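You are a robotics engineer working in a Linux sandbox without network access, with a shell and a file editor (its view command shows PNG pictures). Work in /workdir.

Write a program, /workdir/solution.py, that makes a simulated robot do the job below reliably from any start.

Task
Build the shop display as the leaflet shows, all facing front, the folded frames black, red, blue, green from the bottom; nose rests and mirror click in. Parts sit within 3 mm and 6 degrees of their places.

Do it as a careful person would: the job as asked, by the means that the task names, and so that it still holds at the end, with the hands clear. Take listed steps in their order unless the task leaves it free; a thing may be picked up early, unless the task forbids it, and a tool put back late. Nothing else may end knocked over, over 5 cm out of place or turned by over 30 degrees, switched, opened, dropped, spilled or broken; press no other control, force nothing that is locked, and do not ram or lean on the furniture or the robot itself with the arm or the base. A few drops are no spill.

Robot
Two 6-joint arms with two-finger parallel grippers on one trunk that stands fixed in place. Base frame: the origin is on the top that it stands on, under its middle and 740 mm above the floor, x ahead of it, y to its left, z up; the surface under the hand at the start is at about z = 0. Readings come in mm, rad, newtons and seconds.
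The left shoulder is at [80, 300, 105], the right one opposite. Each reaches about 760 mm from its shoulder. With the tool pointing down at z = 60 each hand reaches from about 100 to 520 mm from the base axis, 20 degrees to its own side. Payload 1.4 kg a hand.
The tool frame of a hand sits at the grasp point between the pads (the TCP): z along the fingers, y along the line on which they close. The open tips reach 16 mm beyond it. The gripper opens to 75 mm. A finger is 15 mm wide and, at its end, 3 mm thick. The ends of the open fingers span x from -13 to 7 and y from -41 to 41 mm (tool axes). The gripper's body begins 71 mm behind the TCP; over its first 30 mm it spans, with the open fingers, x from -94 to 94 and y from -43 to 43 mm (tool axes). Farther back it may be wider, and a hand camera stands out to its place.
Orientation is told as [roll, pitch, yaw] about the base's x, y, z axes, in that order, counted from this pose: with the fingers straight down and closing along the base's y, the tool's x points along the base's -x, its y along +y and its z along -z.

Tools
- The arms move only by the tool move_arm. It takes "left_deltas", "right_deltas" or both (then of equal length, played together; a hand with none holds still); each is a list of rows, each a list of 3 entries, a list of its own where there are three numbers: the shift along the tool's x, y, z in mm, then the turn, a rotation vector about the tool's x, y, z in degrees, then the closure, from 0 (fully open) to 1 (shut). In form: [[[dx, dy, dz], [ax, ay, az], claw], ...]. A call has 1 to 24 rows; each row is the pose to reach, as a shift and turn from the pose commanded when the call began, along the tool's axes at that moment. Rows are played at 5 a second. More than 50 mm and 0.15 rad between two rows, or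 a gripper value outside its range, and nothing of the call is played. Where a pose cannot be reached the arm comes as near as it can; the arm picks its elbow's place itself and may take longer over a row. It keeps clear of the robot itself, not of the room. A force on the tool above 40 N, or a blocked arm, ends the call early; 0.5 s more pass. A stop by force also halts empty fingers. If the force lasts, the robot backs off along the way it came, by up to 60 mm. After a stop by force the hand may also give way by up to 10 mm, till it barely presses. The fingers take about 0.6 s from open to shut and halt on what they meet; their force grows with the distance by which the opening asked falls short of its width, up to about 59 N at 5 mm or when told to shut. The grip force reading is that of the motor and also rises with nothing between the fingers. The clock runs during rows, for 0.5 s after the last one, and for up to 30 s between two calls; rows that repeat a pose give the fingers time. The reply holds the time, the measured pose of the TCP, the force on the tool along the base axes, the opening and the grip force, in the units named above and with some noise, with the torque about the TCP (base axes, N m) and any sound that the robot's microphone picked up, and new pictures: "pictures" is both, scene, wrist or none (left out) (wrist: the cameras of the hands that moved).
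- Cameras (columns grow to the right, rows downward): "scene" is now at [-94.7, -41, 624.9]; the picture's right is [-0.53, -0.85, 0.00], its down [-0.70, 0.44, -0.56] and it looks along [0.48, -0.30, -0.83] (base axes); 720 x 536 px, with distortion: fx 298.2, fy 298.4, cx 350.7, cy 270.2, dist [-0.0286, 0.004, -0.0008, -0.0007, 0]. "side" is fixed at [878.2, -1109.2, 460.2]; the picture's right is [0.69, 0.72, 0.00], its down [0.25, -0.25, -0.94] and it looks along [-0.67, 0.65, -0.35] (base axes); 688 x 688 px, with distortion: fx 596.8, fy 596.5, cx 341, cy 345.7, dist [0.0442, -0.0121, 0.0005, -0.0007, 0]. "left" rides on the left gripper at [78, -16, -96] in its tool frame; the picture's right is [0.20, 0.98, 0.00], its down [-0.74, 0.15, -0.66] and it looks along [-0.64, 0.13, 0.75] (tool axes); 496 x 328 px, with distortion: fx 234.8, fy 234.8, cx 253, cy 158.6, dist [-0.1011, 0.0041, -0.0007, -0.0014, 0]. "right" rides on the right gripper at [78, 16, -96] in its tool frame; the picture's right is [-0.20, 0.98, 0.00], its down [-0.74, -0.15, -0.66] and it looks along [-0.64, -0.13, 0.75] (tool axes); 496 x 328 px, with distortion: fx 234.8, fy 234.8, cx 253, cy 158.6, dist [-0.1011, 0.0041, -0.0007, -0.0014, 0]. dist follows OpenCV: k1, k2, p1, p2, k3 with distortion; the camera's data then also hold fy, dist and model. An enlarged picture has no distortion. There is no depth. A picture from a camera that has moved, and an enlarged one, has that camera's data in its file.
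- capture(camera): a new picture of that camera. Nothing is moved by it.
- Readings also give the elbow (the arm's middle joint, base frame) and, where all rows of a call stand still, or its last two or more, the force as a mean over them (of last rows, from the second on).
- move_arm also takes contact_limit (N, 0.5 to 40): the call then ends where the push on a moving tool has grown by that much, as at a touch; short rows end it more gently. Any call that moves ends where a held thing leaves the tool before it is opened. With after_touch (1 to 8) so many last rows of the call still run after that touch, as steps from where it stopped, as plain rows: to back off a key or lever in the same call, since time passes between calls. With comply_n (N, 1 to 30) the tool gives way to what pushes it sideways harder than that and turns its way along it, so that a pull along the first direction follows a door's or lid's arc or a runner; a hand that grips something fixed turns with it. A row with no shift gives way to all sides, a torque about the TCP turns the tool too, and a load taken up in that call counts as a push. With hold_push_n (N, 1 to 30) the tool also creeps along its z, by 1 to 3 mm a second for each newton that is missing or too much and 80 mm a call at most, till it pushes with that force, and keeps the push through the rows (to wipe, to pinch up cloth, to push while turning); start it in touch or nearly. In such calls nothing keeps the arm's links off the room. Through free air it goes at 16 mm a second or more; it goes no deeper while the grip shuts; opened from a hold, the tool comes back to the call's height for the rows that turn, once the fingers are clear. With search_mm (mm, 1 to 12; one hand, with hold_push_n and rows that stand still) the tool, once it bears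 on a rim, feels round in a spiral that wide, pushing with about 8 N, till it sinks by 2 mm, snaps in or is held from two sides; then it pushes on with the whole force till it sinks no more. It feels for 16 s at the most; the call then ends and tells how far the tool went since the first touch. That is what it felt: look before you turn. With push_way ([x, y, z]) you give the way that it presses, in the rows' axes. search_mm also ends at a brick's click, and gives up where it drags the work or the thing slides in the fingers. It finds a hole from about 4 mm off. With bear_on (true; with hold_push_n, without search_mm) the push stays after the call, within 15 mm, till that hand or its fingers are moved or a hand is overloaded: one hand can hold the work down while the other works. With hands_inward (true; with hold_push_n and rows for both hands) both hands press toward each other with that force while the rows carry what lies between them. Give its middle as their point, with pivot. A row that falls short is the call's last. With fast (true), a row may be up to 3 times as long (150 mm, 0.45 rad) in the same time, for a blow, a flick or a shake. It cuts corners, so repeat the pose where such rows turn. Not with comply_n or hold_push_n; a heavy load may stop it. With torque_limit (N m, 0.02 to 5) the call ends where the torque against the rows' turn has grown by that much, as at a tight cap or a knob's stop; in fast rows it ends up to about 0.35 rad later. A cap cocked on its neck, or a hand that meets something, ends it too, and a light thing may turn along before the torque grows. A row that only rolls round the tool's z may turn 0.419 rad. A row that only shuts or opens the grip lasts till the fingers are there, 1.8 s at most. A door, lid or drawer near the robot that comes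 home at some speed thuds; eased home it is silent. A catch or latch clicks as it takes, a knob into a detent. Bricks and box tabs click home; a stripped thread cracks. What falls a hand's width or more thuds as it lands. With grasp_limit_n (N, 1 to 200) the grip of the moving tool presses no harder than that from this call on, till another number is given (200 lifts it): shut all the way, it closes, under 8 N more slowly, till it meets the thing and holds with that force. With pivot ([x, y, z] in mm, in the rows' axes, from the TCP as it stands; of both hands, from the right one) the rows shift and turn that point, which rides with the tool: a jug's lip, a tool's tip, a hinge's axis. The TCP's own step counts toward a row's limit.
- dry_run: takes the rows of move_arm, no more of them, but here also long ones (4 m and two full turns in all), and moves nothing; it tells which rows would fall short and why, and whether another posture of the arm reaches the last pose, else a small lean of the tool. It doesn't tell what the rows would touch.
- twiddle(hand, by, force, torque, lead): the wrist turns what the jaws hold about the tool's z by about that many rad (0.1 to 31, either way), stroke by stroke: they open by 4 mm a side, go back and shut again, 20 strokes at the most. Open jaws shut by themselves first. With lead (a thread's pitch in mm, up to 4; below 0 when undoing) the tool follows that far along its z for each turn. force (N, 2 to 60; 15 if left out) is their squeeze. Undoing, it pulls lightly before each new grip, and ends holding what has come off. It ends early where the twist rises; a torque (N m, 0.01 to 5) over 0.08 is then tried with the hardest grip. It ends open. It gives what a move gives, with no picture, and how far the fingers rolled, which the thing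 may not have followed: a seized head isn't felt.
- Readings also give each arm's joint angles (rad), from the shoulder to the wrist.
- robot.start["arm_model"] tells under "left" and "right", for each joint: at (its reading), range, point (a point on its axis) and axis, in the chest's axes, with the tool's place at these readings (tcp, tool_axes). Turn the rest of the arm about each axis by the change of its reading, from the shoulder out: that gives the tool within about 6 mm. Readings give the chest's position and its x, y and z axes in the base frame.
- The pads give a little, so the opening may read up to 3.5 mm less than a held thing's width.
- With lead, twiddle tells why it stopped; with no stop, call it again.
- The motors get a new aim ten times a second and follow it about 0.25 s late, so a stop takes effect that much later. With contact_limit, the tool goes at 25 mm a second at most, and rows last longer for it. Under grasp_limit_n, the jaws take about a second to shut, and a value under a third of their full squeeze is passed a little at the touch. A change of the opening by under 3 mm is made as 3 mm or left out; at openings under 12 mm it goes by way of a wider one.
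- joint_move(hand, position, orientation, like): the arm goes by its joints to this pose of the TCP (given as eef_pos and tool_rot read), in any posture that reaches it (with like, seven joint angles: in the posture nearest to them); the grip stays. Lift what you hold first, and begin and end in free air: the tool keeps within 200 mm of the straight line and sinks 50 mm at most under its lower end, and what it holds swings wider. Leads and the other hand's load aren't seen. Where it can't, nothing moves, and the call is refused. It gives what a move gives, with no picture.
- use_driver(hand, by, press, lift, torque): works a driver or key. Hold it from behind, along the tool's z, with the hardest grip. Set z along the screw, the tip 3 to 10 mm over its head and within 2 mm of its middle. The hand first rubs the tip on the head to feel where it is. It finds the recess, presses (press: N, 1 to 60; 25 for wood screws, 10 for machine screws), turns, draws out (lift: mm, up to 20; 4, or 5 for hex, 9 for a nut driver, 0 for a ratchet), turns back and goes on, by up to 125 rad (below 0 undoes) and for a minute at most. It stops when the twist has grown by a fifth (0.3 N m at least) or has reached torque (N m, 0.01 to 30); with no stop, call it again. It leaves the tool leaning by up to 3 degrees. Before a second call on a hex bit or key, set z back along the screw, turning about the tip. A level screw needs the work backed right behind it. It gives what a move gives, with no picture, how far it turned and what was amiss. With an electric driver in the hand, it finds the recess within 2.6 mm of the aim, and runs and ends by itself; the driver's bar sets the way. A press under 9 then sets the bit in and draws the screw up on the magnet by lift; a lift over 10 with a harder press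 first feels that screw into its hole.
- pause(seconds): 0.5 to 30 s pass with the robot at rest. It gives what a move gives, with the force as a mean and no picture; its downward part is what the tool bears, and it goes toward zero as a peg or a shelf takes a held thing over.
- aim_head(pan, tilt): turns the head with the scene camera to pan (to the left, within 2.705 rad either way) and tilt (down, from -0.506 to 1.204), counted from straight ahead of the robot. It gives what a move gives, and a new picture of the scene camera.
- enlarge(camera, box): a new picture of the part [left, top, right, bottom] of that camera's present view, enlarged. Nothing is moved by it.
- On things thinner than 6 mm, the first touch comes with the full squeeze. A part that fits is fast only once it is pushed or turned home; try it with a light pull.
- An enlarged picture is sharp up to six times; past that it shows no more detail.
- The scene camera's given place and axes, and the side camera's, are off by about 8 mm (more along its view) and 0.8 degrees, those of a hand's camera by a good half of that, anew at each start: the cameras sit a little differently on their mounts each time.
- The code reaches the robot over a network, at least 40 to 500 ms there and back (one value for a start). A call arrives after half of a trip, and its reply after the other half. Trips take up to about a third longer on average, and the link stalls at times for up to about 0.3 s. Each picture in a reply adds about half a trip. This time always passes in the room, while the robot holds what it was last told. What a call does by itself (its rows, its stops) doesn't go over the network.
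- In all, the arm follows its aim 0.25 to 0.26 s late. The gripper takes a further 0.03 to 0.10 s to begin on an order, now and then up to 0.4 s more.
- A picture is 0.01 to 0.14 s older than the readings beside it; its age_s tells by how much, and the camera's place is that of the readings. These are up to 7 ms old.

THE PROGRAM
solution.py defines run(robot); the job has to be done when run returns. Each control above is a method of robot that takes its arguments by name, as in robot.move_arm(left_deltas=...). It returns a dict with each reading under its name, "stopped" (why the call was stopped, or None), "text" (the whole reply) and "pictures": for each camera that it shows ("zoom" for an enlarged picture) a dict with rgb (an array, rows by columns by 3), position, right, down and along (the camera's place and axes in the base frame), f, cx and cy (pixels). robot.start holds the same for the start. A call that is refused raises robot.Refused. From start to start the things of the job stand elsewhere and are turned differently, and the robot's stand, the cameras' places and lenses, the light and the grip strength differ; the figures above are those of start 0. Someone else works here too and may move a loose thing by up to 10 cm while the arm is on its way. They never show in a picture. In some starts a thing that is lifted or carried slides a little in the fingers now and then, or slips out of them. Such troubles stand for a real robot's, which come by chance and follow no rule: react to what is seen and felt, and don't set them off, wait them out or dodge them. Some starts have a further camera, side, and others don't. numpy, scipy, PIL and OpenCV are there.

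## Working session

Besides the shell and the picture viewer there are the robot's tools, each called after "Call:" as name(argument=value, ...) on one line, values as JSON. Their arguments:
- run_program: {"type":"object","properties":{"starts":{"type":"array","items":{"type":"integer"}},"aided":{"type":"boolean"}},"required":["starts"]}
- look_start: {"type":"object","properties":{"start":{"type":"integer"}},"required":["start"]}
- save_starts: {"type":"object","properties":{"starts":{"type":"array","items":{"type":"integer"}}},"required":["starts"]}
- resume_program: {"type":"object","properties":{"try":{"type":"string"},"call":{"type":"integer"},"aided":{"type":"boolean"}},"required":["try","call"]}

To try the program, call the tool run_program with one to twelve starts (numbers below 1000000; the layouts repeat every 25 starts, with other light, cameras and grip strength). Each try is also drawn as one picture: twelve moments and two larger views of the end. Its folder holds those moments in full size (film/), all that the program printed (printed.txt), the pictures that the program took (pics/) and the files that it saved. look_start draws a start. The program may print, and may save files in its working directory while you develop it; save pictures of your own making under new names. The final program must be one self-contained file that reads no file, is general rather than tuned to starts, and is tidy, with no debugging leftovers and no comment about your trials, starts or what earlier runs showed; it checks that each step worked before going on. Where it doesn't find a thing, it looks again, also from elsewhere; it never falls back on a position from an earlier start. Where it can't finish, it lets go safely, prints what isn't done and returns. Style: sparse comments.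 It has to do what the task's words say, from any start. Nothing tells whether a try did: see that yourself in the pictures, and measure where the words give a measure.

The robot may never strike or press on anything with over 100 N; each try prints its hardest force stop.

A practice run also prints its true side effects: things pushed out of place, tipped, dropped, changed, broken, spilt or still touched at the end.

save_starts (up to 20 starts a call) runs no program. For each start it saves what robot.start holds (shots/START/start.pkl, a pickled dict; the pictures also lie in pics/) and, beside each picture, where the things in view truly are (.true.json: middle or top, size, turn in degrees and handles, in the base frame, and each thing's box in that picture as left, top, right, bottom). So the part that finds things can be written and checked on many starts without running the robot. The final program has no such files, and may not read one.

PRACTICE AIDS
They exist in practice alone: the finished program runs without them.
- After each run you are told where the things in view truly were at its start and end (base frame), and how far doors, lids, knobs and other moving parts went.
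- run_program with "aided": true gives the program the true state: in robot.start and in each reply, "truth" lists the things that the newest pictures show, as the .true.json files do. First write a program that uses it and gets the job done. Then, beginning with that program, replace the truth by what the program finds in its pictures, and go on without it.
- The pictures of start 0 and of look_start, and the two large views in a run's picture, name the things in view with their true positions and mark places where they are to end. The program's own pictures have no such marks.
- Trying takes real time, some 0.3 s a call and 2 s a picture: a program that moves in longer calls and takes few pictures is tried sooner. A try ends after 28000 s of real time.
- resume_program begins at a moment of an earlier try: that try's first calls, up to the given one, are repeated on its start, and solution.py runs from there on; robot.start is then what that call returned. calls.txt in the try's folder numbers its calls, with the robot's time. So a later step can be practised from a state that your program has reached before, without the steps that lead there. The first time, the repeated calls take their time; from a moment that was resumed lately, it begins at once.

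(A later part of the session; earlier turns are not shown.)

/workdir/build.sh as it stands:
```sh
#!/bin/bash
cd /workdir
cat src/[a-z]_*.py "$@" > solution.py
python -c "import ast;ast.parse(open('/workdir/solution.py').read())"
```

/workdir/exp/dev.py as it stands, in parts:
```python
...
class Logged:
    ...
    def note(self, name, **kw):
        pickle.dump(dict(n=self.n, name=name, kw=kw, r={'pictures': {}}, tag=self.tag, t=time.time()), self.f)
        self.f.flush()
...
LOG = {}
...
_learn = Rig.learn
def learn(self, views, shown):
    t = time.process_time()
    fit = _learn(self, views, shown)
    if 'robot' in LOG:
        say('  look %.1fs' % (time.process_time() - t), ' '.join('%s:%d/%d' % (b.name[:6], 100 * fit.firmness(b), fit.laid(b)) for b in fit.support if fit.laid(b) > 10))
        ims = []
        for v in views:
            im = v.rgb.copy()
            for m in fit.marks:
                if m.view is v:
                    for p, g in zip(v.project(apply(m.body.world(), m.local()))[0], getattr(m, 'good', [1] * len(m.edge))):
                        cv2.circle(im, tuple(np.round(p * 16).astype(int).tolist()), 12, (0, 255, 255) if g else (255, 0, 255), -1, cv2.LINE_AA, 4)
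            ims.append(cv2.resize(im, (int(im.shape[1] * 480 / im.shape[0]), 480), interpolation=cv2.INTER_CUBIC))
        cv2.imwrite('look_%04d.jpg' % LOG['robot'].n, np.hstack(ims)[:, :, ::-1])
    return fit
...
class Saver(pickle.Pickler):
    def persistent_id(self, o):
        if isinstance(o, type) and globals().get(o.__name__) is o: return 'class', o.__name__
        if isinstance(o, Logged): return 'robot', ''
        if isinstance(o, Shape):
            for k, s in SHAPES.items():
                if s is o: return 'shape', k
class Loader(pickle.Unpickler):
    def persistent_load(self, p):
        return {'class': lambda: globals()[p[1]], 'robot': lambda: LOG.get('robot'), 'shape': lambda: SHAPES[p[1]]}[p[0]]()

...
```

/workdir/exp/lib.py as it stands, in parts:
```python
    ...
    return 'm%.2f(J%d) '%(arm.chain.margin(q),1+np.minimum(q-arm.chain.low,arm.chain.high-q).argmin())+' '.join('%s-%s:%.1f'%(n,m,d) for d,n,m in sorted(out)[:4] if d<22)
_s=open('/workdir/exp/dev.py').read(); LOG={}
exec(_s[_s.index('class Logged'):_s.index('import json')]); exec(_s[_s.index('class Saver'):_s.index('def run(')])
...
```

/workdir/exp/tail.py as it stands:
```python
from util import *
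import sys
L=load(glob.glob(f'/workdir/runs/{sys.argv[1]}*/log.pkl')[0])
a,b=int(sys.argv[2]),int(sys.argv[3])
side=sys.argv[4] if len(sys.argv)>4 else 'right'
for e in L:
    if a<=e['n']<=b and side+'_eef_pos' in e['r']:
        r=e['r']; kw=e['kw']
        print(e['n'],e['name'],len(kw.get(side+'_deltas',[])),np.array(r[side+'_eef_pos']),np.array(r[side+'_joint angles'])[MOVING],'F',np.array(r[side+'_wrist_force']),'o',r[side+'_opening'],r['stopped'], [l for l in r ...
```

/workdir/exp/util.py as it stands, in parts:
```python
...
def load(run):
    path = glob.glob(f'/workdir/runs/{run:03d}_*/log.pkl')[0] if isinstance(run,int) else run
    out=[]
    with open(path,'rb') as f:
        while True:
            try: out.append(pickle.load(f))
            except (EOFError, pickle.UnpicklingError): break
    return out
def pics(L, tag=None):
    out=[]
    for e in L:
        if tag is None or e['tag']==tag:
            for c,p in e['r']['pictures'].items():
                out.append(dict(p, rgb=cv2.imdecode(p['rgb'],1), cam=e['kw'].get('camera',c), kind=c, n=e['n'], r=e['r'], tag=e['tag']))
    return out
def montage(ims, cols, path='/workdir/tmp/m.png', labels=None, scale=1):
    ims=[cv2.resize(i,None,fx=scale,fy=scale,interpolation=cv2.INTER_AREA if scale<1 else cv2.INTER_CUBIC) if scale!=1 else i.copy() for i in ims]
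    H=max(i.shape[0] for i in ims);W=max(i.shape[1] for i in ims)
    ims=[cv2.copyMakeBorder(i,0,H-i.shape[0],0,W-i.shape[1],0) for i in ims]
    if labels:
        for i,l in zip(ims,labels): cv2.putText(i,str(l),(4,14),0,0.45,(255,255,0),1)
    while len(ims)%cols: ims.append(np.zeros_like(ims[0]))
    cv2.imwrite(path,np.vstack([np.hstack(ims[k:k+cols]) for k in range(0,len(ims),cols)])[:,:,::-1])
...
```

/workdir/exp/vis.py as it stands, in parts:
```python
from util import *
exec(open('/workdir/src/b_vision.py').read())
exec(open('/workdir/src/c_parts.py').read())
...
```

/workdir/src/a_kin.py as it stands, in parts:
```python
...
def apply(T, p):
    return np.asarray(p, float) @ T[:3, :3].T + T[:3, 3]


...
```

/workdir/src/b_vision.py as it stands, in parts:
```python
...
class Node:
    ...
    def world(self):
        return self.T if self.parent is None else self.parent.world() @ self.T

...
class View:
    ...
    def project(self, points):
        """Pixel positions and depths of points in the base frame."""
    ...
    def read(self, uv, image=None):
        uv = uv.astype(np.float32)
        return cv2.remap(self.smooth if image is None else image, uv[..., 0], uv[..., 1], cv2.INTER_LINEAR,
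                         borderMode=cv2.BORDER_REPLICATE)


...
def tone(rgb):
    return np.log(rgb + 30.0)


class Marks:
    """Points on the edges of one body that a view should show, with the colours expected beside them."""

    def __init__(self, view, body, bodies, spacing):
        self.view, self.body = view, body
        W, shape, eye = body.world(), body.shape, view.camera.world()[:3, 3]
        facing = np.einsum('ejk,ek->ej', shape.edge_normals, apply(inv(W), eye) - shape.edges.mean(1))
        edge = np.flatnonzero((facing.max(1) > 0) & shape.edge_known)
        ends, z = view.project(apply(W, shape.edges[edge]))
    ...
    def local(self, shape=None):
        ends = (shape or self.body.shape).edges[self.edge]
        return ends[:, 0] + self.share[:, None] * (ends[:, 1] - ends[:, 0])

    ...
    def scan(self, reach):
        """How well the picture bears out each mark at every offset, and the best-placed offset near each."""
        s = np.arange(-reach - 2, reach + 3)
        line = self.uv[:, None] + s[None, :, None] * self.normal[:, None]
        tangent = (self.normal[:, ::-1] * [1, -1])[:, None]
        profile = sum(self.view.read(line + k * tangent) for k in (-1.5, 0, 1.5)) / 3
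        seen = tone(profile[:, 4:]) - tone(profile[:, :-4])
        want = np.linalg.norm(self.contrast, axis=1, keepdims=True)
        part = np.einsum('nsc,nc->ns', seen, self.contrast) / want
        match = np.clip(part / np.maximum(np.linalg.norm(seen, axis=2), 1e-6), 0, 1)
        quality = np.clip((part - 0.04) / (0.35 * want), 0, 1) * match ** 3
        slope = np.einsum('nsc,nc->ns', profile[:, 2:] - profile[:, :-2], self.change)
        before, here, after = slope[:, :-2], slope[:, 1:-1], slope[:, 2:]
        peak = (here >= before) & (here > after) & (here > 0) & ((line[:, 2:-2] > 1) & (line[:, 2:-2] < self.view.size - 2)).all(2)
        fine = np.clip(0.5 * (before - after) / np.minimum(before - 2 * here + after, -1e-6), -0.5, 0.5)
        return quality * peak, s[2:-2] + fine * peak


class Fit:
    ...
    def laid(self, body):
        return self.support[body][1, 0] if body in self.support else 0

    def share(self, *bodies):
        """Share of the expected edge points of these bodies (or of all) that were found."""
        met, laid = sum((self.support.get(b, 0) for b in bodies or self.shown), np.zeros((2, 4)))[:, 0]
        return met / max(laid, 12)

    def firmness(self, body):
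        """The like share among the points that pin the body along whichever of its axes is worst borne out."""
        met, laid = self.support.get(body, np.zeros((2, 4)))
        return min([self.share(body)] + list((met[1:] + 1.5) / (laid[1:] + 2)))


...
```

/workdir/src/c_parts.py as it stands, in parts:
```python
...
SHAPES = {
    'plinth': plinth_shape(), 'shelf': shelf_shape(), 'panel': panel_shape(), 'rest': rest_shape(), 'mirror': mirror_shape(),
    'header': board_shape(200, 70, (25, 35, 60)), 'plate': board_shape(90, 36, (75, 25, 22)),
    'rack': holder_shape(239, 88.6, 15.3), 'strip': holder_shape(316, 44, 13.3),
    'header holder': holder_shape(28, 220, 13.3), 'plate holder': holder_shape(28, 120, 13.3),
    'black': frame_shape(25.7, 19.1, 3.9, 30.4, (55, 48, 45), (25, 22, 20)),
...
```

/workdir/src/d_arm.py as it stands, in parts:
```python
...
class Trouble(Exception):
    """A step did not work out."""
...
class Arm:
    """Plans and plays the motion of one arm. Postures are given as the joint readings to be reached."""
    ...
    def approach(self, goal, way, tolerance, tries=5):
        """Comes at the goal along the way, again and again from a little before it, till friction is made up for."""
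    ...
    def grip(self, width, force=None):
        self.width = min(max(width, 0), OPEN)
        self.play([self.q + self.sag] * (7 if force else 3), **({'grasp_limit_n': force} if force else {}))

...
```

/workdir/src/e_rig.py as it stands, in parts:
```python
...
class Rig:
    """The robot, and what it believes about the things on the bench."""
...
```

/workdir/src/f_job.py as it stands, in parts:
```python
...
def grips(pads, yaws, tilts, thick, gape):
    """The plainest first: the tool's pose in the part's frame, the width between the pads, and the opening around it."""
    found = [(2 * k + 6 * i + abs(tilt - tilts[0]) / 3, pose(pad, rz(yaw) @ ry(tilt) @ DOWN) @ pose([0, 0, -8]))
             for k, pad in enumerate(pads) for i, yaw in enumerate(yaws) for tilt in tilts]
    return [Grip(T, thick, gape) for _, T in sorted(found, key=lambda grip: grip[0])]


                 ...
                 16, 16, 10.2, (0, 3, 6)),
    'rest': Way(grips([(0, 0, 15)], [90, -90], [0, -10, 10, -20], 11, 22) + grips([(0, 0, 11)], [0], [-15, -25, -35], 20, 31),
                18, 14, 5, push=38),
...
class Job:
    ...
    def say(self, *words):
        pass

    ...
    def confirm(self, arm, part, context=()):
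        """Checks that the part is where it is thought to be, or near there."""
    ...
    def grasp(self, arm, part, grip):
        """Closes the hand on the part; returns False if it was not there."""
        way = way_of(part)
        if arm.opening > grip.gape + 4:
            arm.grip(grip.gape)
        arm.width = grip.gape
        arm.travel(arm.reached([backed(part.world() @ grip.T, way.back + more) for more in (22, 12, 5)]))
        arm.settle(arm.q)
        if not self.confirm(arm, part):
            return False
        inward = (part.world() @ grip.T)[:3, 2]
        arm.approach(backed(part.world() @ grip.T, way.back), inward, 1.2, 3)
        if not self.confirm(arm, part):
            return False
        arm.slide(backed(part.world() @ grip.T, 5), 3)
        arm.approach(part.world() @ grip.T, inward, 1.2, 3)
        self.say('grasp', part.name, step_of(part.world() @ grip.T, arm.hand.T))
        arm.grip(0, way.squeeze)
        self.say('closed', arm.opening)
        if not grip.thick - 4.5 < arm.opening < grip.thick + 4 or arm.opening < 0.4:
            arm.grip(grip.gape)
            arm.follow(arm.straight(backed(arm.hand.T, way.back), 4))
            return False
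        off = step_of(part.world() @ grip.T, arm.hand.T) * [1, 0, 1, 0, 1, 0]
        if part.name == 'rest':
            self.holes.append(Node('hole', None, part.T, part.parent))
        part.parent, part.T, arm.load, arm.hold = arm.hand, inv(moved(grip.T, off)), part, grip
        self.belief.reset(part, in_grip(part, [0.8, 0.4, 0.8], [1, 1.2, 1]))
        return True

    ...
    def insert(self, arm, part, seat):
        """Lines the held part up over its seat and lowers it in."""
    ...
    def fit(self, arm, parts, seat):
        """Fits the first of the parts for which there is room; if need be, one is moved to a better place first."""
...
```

View /workdir/tmp/m.png

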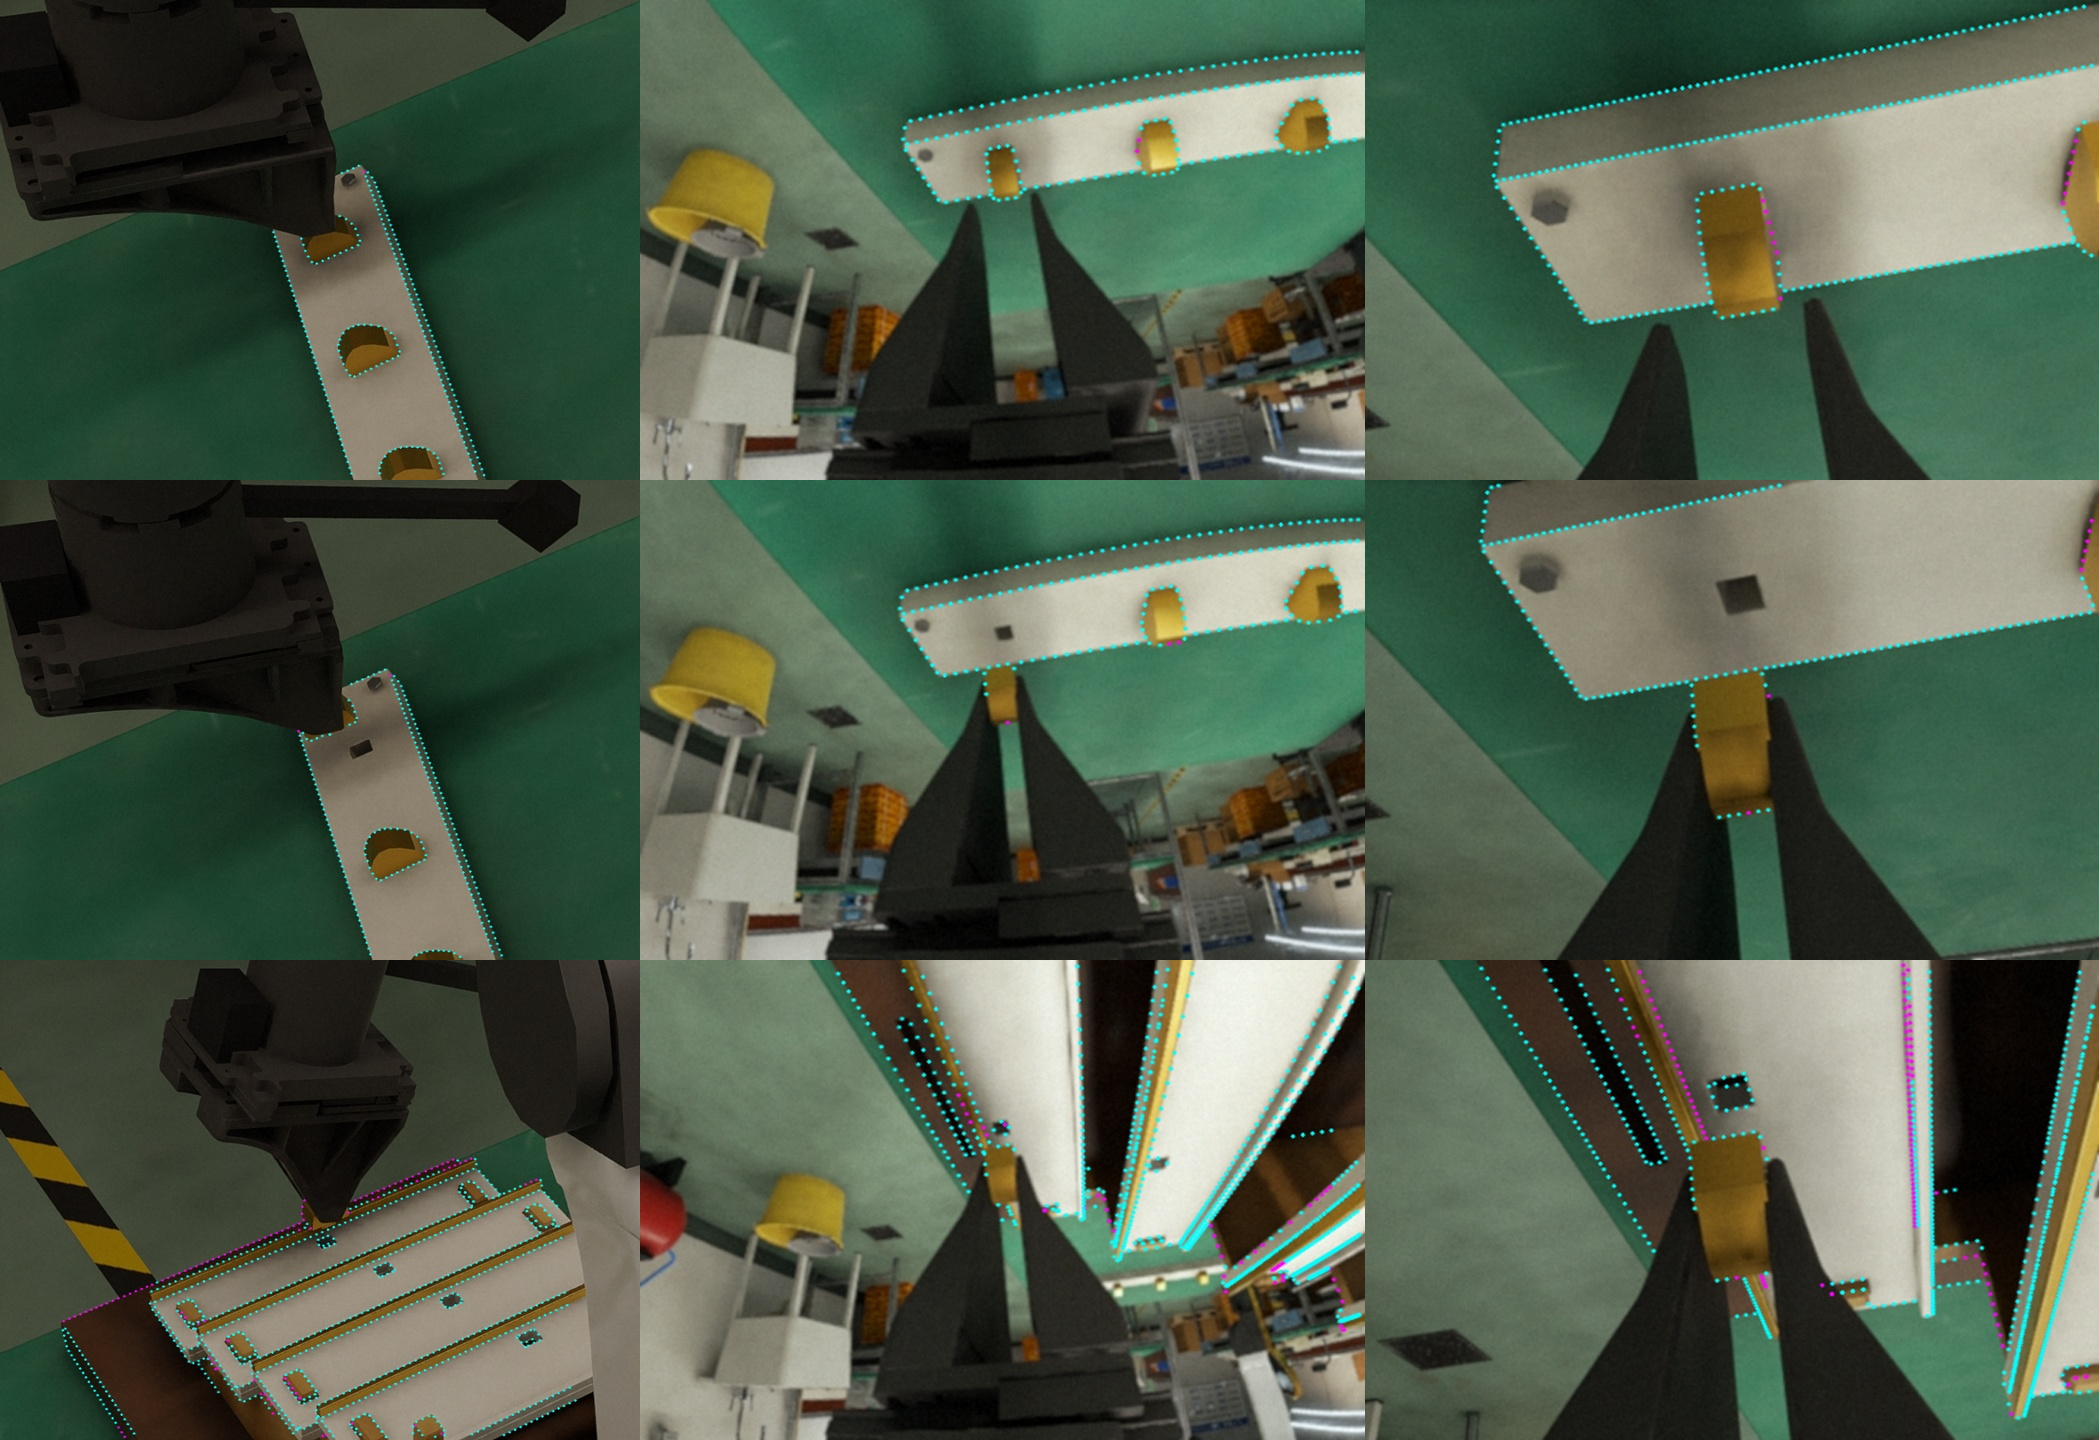

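```bash
cd /workdir/exp && cat > /tmp/m2.py <<'E'
import sys; sys.path.insert(0,'/workdir/exp')
from util import *
L=load(10); P={p['n']:p for p in pics([e for e in L if 236<e['n']<272])}
print({n:(p['cam'],p['rgb'].shape) for n,p in P.items()})
def crop(n,x,y,w,h,s):
    im=P[n]['rgb'][y:y+h,x:x+w].astype(float); im=(255*(im/255)**0.6).astype(np.uint8)
    return cv2.resize(im,None,fx=s,fy=s,interpolation=cv2.INTER_CUBIC)
montage([crop(246,190,110,130,130,4.5),crop(255,190,110,130,130,4.5),crop(261,190,60,170,170,3.5),crop(244,330,200,200,200,3),crop(244,360,330,200,200,3),crop(245,300,40,196,110,3)],3)
E
python /tmp/m2.py
```

```text
{238: ('scene', (540, 720, 3)), 239: ('right', (328, 496, 3)), 240: ('right', (324, 496, 3)), 244: ('scene', (540, 720, 3)), 245: ('right', (328, 496, 3)), 246: ('right', (324, 496, 3)), 253: ('scene', (540, 720, 3)), 254: ('right', (328, 496, 3)), 255: ('right', (324, 496, 3)), 259: ('scene', (540, 720, 3)), 260: ('right', (328, 496, 3)), 261: ('right', (324, 496, 3)), 266: ('scene', (540, 720, 3)), 267: ('right', (328, 496, 3)), 268: ('right', (324, 496, 3)), 269: ('scene', (540, 720, 3)), 270: ('right', (328, 496, 3)), 271: ('right', (324, 496, 3))}
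```

View /workdir/tmp/m.png

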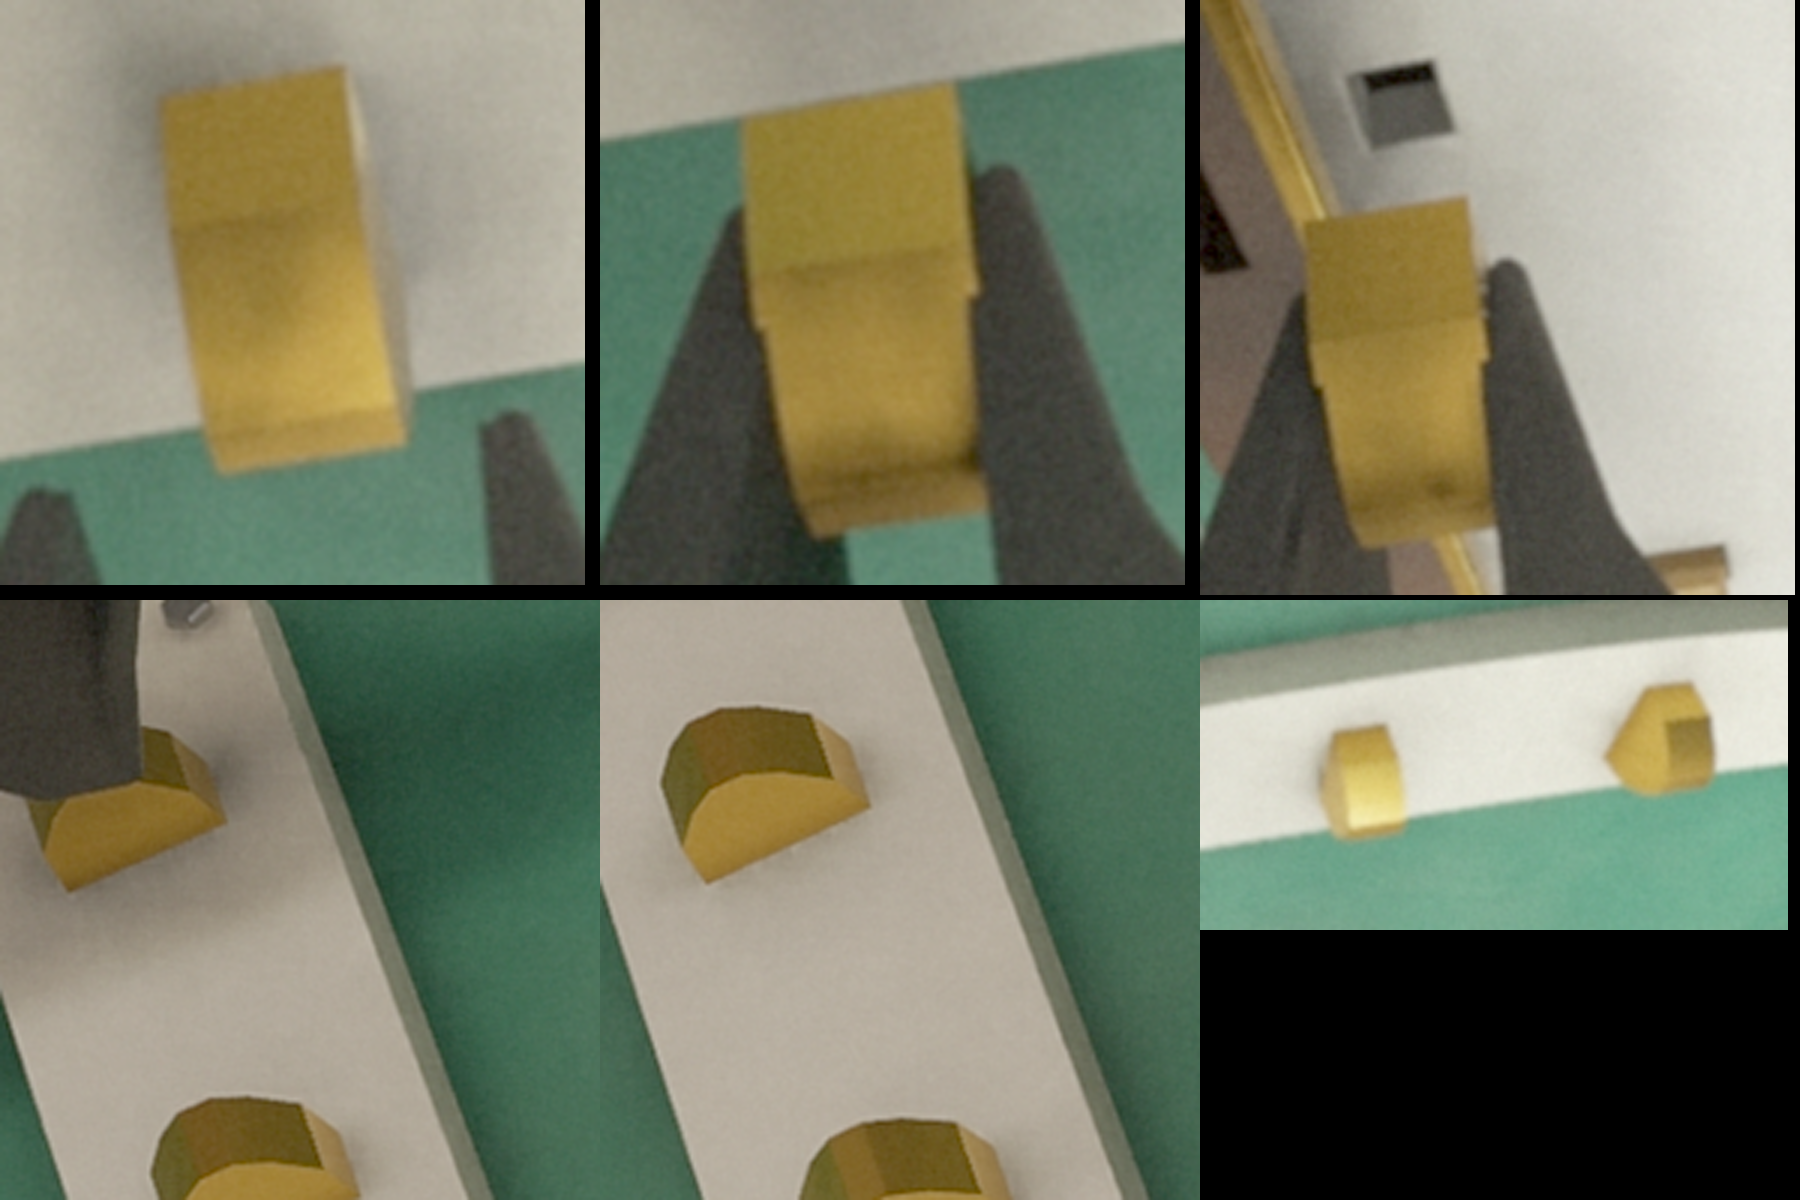

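```bash
cd /workdir && python - <<'E'
import re
s=open('exp/dev.py').read()
s=s.replace('''def learn(self, views, shown):
    t = time.process_time()
''','''_picture = Rig.picture
def picture(self, *a, **k):
    v = _picture(self, *a, **k)
    v.n = LOG['robot'].n if 'robot' in LOG else 0
    return v
Rig.picture = picture
_play = Arm.play
def play(self, aims, **o):
    try: _play(self, aims, **o)
    finally:
        if 'robot' in LOG: LOG['robot'].note('aims', side=self.side, aims=np.array(aims), q=self.q, sag=self.sag, trim=self.trim, by=sys._getframe(1).f_code.co_name, goal=sys._getframe(1).f_locals.get('q'))
Arm.play = play
def learn(self, views, shown):
    if 'robot' in LOG:
        with open('state_%04d.pkl' % LOG['robot'].n, 'wb') as f: Saver(f).dump((self, views, shown))
    t = time.process_time()
''')
s=s.replace('''        if isinstance(o, Logged): return 'robot', ''
''','''        if isinstance(o, Logged): return 'robot', ''
        if isinstance(o, np.ndarray) and o.ndim == 3 and o.shape[0] > 200 and o.shape[1] > 200 and o.shape[2] == 3: return 'big', ''
''')
s=s.replace("""'shape': lambda: SHAPES[p[1]]}""","""'shape': lambda: SHAPES[p[1]], 'big': lambda: None}""")
open('exp/dev.py','w').write(s)
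s=open('exp/lib.py').read()
s+='''
_logs={}
def logof(run):
    d=glob.glob(f'/workdir/runs/{run}*')[0]
    if d not in _logs: _logs.clear(); _logs[d]=load(d+'/log.pkl')
    return d,_logs[d]
def state(run,n):
    """rig, views, shown as they were before the look that ended with call n"""
    d,L=logof(run)
    rig,views,shown=Loader(open(f'{d}/state_{n:04d}.pkl','rb')).load()
    for v in views:
        v.rgb=pics([e for e in L if e['n']==v.n and e['r']['pictures']])[0]['rgb']; v.smooth=cv2.GaussianBlur(v.rgb.astype(np.float32),(0,0),0.8)
    return rig,views,shown
def states(run): return sorted(int(f[-8:-4]) for f in glob.glob(logof(run)[0]+'/state_*.pkl'))
def drawn(fit,views,h=480):
    ims=[]
    for v in views:
        im=v.rgb.copy()
        for m in fit.marks:
            if m.view is v:
                for p,g in zip(v.project(apply(m.body.world(),m.local()))[0],getattr(m,'good',[1]*len(m.edge))):
                    cv2.circle(im,tuple(np.round(p*16).astype(int).tolist()),12,(0,255,255) if g else (255,0,255),-1,cv2.LINE_AA,4)
        ims.append(cv2.resize(im,(int(im.shape[1]*h/im.shape[0]),h),interpolation=cv2.INTER_CUBIC))
    return np.hstack(ims)
def told(fit): return ' '.join('%s:%d,%d/%d'%(b.name[:6],100*fit.firmness(b),100*fit.share(b),fit.laid(b)) for b in fit.support if fit.laid(b)>10)
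'''
open('exp/lib.py','w').write(s)

s=open('src/b_vision.py').read()
old=s[s.index("        want = np.linalg.norm(self.contrast"):s.index("        before, here, after =")]
new='''        quality, change = agreement(seen, self.contrast), profile[:, 2:] - profile[:, :-2]
        by_hue = agreement(hue(seen), hue(self.contrast)) * (np.linalg.norm(hue(self.contrast), axis=1, keepdims=True) > 0.4)
        quality = np.maximum(quality, 0.8 * by_hue)
        slope = np.linalg.norm(change, axis=2)
'''
s=s.replace(old,new)
s=s.replace('''class Marks:''','''def hue(tones):
    """What a shadow leaves of a tone."""
    return tones - tones.mean(-1, keepdims=True)


def agreement(seen, expected):
    """From 0 to 1, how well each row of seen changes of tone matches its expected one."""
    size = np.linalg.norm(expected, axis=1, keepdims=True) + 1e-6
    part = np.einsum('nsc,nc->ns', seen, expected) / size
    return np.clip((part - 0.04) / (0.35 * size), 0, 1) * np.clip(part / (np.linalg.norm(seen, axis=2) + 1e-6), 0, 1) ** 3


class Marks:''')
open('/tmp/b_new.py','w').write(s)

s=open('src/f_job.py').read()
s=s.replace("""            if not self.confirm(arm, part):
                raise Trouble(f'lost sight of the {part.name}')
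""","""            if not self.confirm(arm, part):
                self.say('lost sight')
""")
s=s.replace("grips([(0, 0, 15)], [90, -90]","grips([(0, 0, 16.5)], [90, -90]")
s=s.replace("arm.approach(part.world() @ grip.T, inward, 1.2, 3)","arm.approach(part.world() @ grip.T, inward, 1.2)")
open('src/f_job.py','w').write(s)
E
./build.sh exp/dev.py && echo '{"stop": 11, "from": "/workdir/runs/010_start0/ckpt_07_call233.pkl"}' > dev.json; ls -la runs/010_start0/*.pkl | head -3; tail -5 runs/010_start0/calls.txt; sed -n 230,236p runs/010_start0/calls.txt
```

```text
-rw-r--r-- 1 agent agent 11006292 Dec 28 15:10 runs/010_start0/ckpt_00_call0.pkl
-rw-r--r-- 1 agent agent 11248275 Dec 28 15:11 runs/010_start0/ckpt_01_call18.pkl
-rw-r--r-- 1 agent agent 11252704 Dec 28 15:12 runs/010_start0/ckpt_02_call55.pkl
267 514.9 s capture
268 515.2 s enlarge
269 516.5 s enlarge
270 516.8 s capture
271 517.2 s enlarge
230 447.5 s move_arm
231 449.8 s move_arm
232 450.1 s enlarge
233 450.4 s capture
234 453.7 s move_arm
235 458.0 s move_arm
236 461.7 s move_arm
```

Call:
resume_program(try="010_start0", call=233, aided=true)

```text
start 0: the program ran to its end; ended at 872 s after 268 calls; force stops 0; side effects: cd rest2 is still touched; picture: runs/011_start0/film.png
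truly, at the start (base frame, mm): display plinth middle [316.0, -324.0, 10.0], turned 90.0 degrees; stepped side panel middle [283.0, -558.0, 91.0], turned 90.0 degrees; stepped side panel middle [283.0, -502.0, 91.0], turned 90.0 degrees; display shelf middle [400.0, -73.0, 6.0], turned 90.0 degrees; new square frame middle [275.0, -717.0, 21.0], turned 95.0 degrees; display shelf middle [336.0, -60.0, 6.0], turned 90.0 degrees; new oval frame middle [434.0, -629.0, 20.0], turned 92.0 degrees; display shelf middle [274.0, -72.0, 6.0], turned 89.0 degrees; new round frame middle [227.0, -694.0, 23.0], turned 79.0 degrees; display shelf middle [193.0, -58.0, 6.0], turned 88.0 degrees; new square frame middle [362.0, -717.0, 21.0], turned 94.0 degrees; header board middle [115.0, -65.0, 38.0], turned 90.0 degrees; name plate middle [115.0, -685.0, 21.0], turned 90.0 degrees; nose rest middle [205.0, 95.0, 20.0], turned 90.0 degrees; nose rest middle [270.0, 95.0, 20.0], turned 90.0 degrees; nose rest middle [335.0, 95.0, 20.0], turned 90.0 degrees
truly, at the end (base frame, mm): display plinth middle [316.0, -324.0, 10.0], turned 90.0 degrees; stepped side panel middle [304.0, -422.0, 95.0], turned 90.0 degrees; stepped side panel middle [305.0, -256.0, 95.0], turned 90.0 degrees; display shelf middle [409.0, -340.0, 42.0], turned 90.0 degrees; new square frame middle [275.0, -717.0, 21.0], turned 95.0 degrees; display shelf middle [351.0, -339.0, 72.0], turned 90.0 degrees; new oval frame middle [434.0, -629.0, 20.0], turned 92.0 degrees; display shelf middle [294.0, -340.0, 102.0], turned 90.0 degrees; new round frame middle [227.0, -694.0, 23.0], turned 79.0 degrees; display shelf middle [236.0, -339.0, 132.0], turned 90.0 degrees; new square frame middle [362.0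, -717.0, 21.0], turned 94.0 degrees; header board middle [115.0, -65.0, 38.0], turned 90.0 degrees; name plate middle [115.0, -685.0, 21.0], turned 90.0 degrees; nose rest middle [306.0, -340.0, 110.0], turned 90.0 degrees; nose rest middle [363.0, -340.0, 78.0], turned 89.0 degrees; nose rest middle [334.0, 94.0, 30.0], turned 90.0 degrees
failed
```

```bash
cd /workdir && cat runs/011_start0/say.txt | cut -c1-220; cat runs/011_start0/printed.txt | tail; cd exp; python tail.py 011 233 600 | grep -i -E "sound|click|stop" | head -30
```

```text
233 == 7 rest 0
233 plan rest 7.00 [410.22  88.93  13.35]
240   look 0.2s strip:98/507 rest:94/32 rest:77/62 rest:82/72
245   look 0.2s strip:98/507 rest:95/35 rest:80/61 rest:84/70
251 grasp rest [-0.1 -1.4 6.3 | 0.0 -0.3 0.2]
252 closed 10.10
256   look 0.2s strip:98/415 rest:94/29 rest:85/54 rest:73/49
256 held [-0.0 -2.2 5.8 | -0.2 0.5 -0.0]
262   look 1.1s rest:60/42 plinth:60/300 panel:70/227 panel:92/45 shelf:66/517 shelf:84/191 shelf:87/399 shelf:91/739
270   look 1.2s rest:43/35 plinth:61/307 panel:72/223 panel:92/45 shelf:62/548 shelf:82/191 shelf:79/398 shelf:89/660
273   look 2.5s plinth:62/308 panel:72/223 panel:92/45 shelf:62/549 shelf:82/191 shelf:79/399 shelf:89/659 rest:25/34
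273 lost sight
273 hover 0 0.80 [-0.6 0.5 -1.1 | -0.2 0.2 0.0] [0.66 6.21 6.02]
274 lowered 1 [-0.6 -1.1 4.5 | -0.2 0.1 -0.2] [ 0.6 -0.4  4.9]
278   look 2.5s plinth:63/307 panel:72/223 panel:92/46 shelf:62/560 shelf:81/193 shelf:79/397 shelf:90/661 rest:15/36
281   look 2.5s plinth:63/306 panel:73/224 panel:92/46 shelf:63/563 shelf:81/193 shelf:79/397 shelf:90/661 rest:21/32
281 lost sight
288   look 2.5s plinth:61/302 panel:73/222 panel:94/45 shelf:65/519 shelf:80/187 shelf:79/390 shelf:89/666 rest:23/26
291   look 2.6s plinth:61/303 panel:70/222 panel:92/46 shelf:65/515 shelf:80/189 shelf:79/393 shelf:89/662 rest:20/44
291 lost sight
291 hover 0 1.04 [-0.7 -0.7 0.1 | -0.0 0.0 -0.2] [ 1.12 10.74 10.43]
296   look 2.5s plinth:62/304 panel:74/221 panel:94/46 shelf:65/545 shelf:80/187 shelf:80/390 shelf:89/650 rest:31/42
299   look 1.3s rest:40/45 plinth:61/304 panel:68/220 panel:92/48 shelf:64/543 shelf:80/188 shelf:79/391 shelf:89/650
299 lost sight
299 hover 0 1.28 [0.6 -0.6 -2.6 | -3.5 -1.7 -0.7] [0.4  0.8  1.29]
307   look 2.4s plinth:60/295 panel:74/233 panel:92/46 shelf:66/588 shelf:78/215 shelf:81/381 shelf:91/636 rest:16/44
310   look 2.3s plinth:59/294 panel:73/229 panel:92/50 shelf:65/585 shelf:77/215 shelf:81/382 shelf:88/639 rest:19/44
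310 lost sight
310 hover 0 0.71 [0.7 -0.0 0.2 | 0.2 0.0 0.1] [0.76 6.36 6.16]
311 lowered 1 [0.2 0.3 2.7 | 0.2 0.1 -0.2] [ 2.2 -1.3  2.2]
312 lowered -1 [0.2 0.0 2.4 | 0.1 0.0 -0.1] [ 2.7 -0.4  5.3]
313 press 8 [0.2 -1.1 1.8 | 0.2 0.1 -0.3] [1.4 0.1 7.6] False
314 press 13 [-0.2 -1.0 0.9 | 0.1 0.3 -0.2] [-0.9  1.3  9.8] False
315 press 18 [-0.0 -1.6 0.4 | -0.0 0.3 -0.2] [-0.4  0.2 15.6] False
316 press 23 [-0.1 -1.5 -0.4 | -0.1 0.3 -0.2] [ 0.2 -0.3 19.5] False
317 press 28 [-1.6 -1.1 -2.1 | -0.0 0.7 -0.1] [-1.1  0.2 24.2] False
318 press 33 [-2.6 -1.5 -6.1 | 0.0 1.3 -0.1] [ 0.9 -0.2 28.6] False
319 press 38 [-2.5 -1.7 -6.6 | 0.0 1.3 -0.0] [-2.4 -0.2 31.4] False
326   look 1.3s rest:54/56 plinth:58/309 panel:70/229 panel:92/50 shelf:73/583 shelf:71/266 shelf:84/324 shelf:91/622
326 seated rest [0.1 -0.3 1.2 | -0.1 -0.1 0.4] 0.54
326 == 8 rest 1
326 plan rest 7.00 [280.52  91.74  13.47]
332   look 0.3s strip:90/591 mirror:51/129 rest:88/71 rest:81/71 rest:96/59 header:90/30
337   look 0.3s strip:82/579 mirror:53/121 rest:88/64 rest:82/72 rest:96/50 header:90/30
343 grasp rest [-1.0 0.9 -0.9 | -0.1 -0.1 -0.0]
344 closed 9.90
348   look 0.3s strip:81/554 mirror:52/105 rest:81/63 rest:62/60 rest:95/44 header:90/26
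348 held [-0.1 -0.9 -1.2 | -0.4 -0.1 -0.1]
354   look 1.5s rest:61/46 rest:57/61 plinth:69/233 rack:83/11 panel:76/269 panel:94/66 shelf:91/388 shelf:86/396 shelf:89/706 shelf:87/445
358   look 1.7s rest:42/47 rest:57/57 plinth:68/224 panel:77/261 panel:89/66 shelf:93/373 shelf:88/410 shelf:90/699 shelf:80/476
361   look 2.9s rest:57/56 plinth:70/224 panel:79/261 panel:89/66 shelf:94/373 shelf:88/409 shelf:90/699 shelf:79/476 rest:30/46
361 lost sight
361 hover 0 0.70 [-0.6 -0.3 -0.5 | 0.0 0.1 -0.2] [0.75 6.5  6.01]
362 lowered 1 [-0.1 0.4 1.2 | 0.1 -0.0 0.1] [0.9 0.  1.2]
363 lowered -1 [0.1 -0.9 1.0 | 0.1 -0.1 -0.2] [0.6 0.2 5.1]
364 press 8 [-0.3 -0.1 0.7 | 0.2 -0.1 -0.2] [ 0.4 -1.1  5.3] False
365 press 13 [-0.5 0.3 -0.0 | 0.2 0.1 -0.1] [-1.6  0.4  9.3] False
366 press 18 [-0.5 -0.1 -0.5 | 0.3 0.2 -0.3] [-0.4  0.7 14.9] False
367 press 23 [-0.7 0.7 -1.7 | 0.3 0.2 -0.1] [ 0.9 -0.3 19.6] False
368 press 28 [-2.5 0.8 -4.7 | 0.3 0.8 -0.1] [-0.6 -0.7 22.9] False
369 press 33 [-2.8 0.6 -6.8 | 0.4 1.2 -0.2] [-0.7  0.1 27.1] False
370 press 38 [-2.8 0.6 -7.2 | 0.4 1.2 -0.2] [-0.2 -0.5 31.3] False
377   look 1.5s rest:67/52 rest:55/59 plinth:69/248 rack:83/11 panel:78/255 panel:94/71 shelf:88/431 shelf:89/402 shelf:90/664 shelf:83/480
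377 seated rest [0.2 -0.1 -0.0 | 0.0 -0.1 0.0] 0.67
377 == 9 rest 2
377 plan rest 7.00 [215.48  93.31  13.41]
382   look 0.3s strip:90/550 mirror:63/198 rest:81/74 header:80/52 header:93/52 rest:91/12
386   look 0.3s strip:91/529 mirror:60/172 rest:82/73 rest:93/18 header:75/69 header:81/76
388 grasp rest [-0.0 0.2 -0.5 | 0.1 0.1 0.1]
389 closed 10.10
393   look 0.3s strip:91/500 mirror:63/168 rest:55/50 rest:94/24 header:78/56 header:86/60
393 held [-0.0 0.5 0.2 | 0.2 0.1 -0.1]
399   look 1.6s rest:52/39 rest:81/34 plinth:45/127 rack:56/35 panel:80/283 panel:87/83 shelf:82/195 shelf:90/756 shelf:87/428 shelf:90/369
404   look 3.3s rest:92/46 plinth:43/133 rack:85/32 panel:81/295 panel:86/77 shelf:86/186 shelf:91/757 shelf:80/427 shelf:90/314 rest:25/43
407   look 1.7s rest:39/41 rest:92/46 plinth:38/133 rack:69/32 panel:81/292 panel:86/77 shelf:83/186 shelf:91/758 shelf:80/423 shelf:87/310
407 lost sight
407 hover 0 1.41 [0.6 -1.2 -1.7 | -0.7 -0.2 -0.2] [0.34 0.63 0.57]
411   look 1.7s rest:48/39 rest:89/47 plinth:39/130 rack:69/32 panel:82/291 panel:85/73 shelf:86/180 shelf:91/769 shelf:81/424 shelf:90/344
411 hover 0 0.65 [-0.6 -0.0 0.7 | -0.9 -0.0 0.0] [0.31 0.5  0.52]
412 lowered 1 [-0.4 -1.0 3.4 | -0.5 0.2 -0.0] [0.2 1.2 8.4]
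413 lowered -1 [-0.5 -1.0 3.7 | -0.0 -0.6 0.1] [1.8 1.5 7. ]
417   look 1.7s rest:38/41 rest:90/50 plinth:37/135 rack:92/26 panel:81/290 panel:84/71 shelf:82/186 shelf:90/750 shelf:78/486 shelf:88/356
420   look 1.7s rest:35/39 rest:90/50 plinth:38/135 rack:83/26 panel:80/290 panel:84/71 shelf:84/186 shelf:90/750 shelf:77/485 shelf:88/356
420 lost sight
427   look 1.7s rest:55/40 rest:87/53 plinth:43/131 rack:92/27 panel:81/288 panel:86/73 shelf:84/183 shelf:90/769 shelf:80/459 shelf:90/357
427 hover 0 0.81 [-0.7 -0.1 0.6 | -3.6 0.2 0.1] [0.32 0.56 0.49]
428 lowered 1 [-1.0 -1.5 3.2 | -0.4 0.0 -0.1] [-1.2  1.   7.2]
429 lowered -1 [-0.6 -0.1 3.1 | -0.3 0.1 0.2] [-1.1  0.9  8.8]
433   look 1.8s rest:38/36 rest:86/54 plinth:36/145 rack:92/26 panel:81/292 panel:90/63 shelf:83/186 shelf:89/752 shelf:77/537 shelf:88/377
436   look 3.0s rest:39/43 rest:88/57 rack:83/26 panel:81/293 panel:88/63 shelf:84/186 shelf:89/752 shelf:78/540 shelf:88/377 plinth:30/141
436 lost sight
440   look 1.7s rest:44/43 rest:84/54 plinth:36/134 rack:83/26 panel:81/292 panel:85/65 shelf:85/180 shelf:89/765 shelf:76/511 shelf:88/368
443   look 1.7s rest:44/42 rest:88/54 plinth:35/130 rack:83/26 panel:81/293 panel:85/65 shelf:86/180 shelf:90/763 shelf:77/511 shelf:90/369
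443 lost sight
443 hover 0 0.63 [-0.4 -0.4 -0.8 | -0.6 0.2 -0.1] [0.33 0.5  0.54]
444 lowered 1 [-1.0 -1.0 4.0 | -0.3 -0.4 -0.1] [1.3 1.3 4.3]
448   look 3.1s rest:84/54 rack:83/25 panel:81/291 panel:90/63 shelf:85/183 shelf:89/733 shelf:76/570 shelf:89/376 rest:33/44 plinth:34/133
451   look 3.3s rest:90/56 plinth:37/133 rack:83/25 panel:81/291 panel:90/63 shelf:85/183 shelf:89/734 shelf:76/572 shelf:89/376 rest:34/44
451 lost sight
455   look 3.3s rest:85/54 plinth:37/130 rack:83/27 panel:80/292 panel:86/67 shelf:86/183 shelf:88/758 shelf:82/493 shelf:88/371 rest:21/46
458   look 3.4s rest:85/54 plinth:38/129 rack:83/27 panel:81/292 panel:86/67 shelf:84/182 shelf:88/763 shelf:80/492 shelf:88/370 rest:22/27
458 lost sight
458 hover 0 1.04 [-0.4 -0.9 0.0 | 0.0 -0.2 -0.2] [1.07 9.23 8.52]
463   look 1.7s rest:60/42 rest:81/55 plinth:35/134 rack:92/26 panel:81/296 panel:85/65 shelf:86/179 shelf:88/756 shelf:79/532 shelf:88/371
463 hover 0 0.25 [0.0 0.1 -1.0 | -4.2 0.4 0.1] [0.36 0.58 0.5 ]
464 lowered 1 [0.7 -1.6 0.8 | -0.1 -0.1 -0.2] [-0.3  2.3  1.7]
465 lowered -1 [0.7 -0.3 0.6 | -0.1 -0.1 -0.2] [ 2.1 -0.7  3.8]
466 press 8 [0.3 -1.1 -0.1 | -0.1 -0.0 -0.4] [0.6 0.  5.3] False
467 press 13 [0.2 -0.4 -1.2 | -0.1 0.1 -0.3] [ 0.1 -0.8  9.2] False
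468 press 18 [0.2 -0.1 -1.5 | 0.0 0.1 -0.3] [-0.5 -0.1 14.3] False
469 press 23 [-0.0 -0.9 -1.9 | 0.0 0.2 -0.5] [ 0.3  0.6 20.7] False
470 press 28 [-1.0 -0.1 -4.9 | 0.1 0.9 -0.3] [-0.3 -0.6 21.7] False
471 press 33 [-1.5 0.5 -6.1 | 0.1 1.1 -0.2] [-0.1 -0.9 27.2] False
472 press 38 [-1.4 0.6 -6.6 | 0.2 1.1 -0.2] [-0.6  0.  30.6] False
479   look 1.7s rest:56/54 rest:93/59 rest:48/20 plinth:35/144 rack:74/25 panel:81/281 panel:90/63 shelf:85/193 shelf:92/739 shelf:83/544 shelf:88/425
479 seated rest [0.5 -0.0 1.1 | -0.2 -0.1 0.4] 0.57
479 == 10 rest 3
479 plan rest 6.19 [346.08  90.28  13.54]
485   look 0.1s strip:86/662 rest:85/73
491   look 0.2s strip:86/601 rest:61/72
493 grasp rest [0.8 -0.7 0.4 | 0.1 0.0 -0.0]
494 closed 18.90
498   look 0.2s strip:81/581 rest:40/63
501   look 0.2s strip:81/580 rest:40/66
501 Traceback (most recent call last):
  File "solution.py", line 1813, in run
    getattr(job, step[0])(*step[1:])
    ~~~~~~~~~~~~~~~~~~~~~^^^^^^^^^^^
  File "solution.py", line 1670, in rest
    self.fit(self.right, self.queue('rest', top), self.seat(SEATS['rest'], self.seated('shelf', level)))
    ~~~~~~~~^^^^^^^^^^^^^^^^^^^^^^^^^^^^^^^^^^^^^^^^^^^^^^^^^^^^^^^^^^^^^^^^^^^^^^^^^^^^^^^^^^^^^^^^^^^^
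  File "solution.py", line 1630, in fit
    self.pick(arm, part, self.choose(arm, part, part.world(), seat.world())[1])
    ~~~~~~~~~^^^^^^^^^^^^^^^^^^^^^^^^^^^^^^^^^^^^^^^^^^^^^^^^^^^^^^^^^^^^^^^^^^
  File "solution.py", line 1541, in pick
    raise Trouble(f'the {part.name} did not come along')
<run_path>.Trouble: the rest did not come along

failed
```

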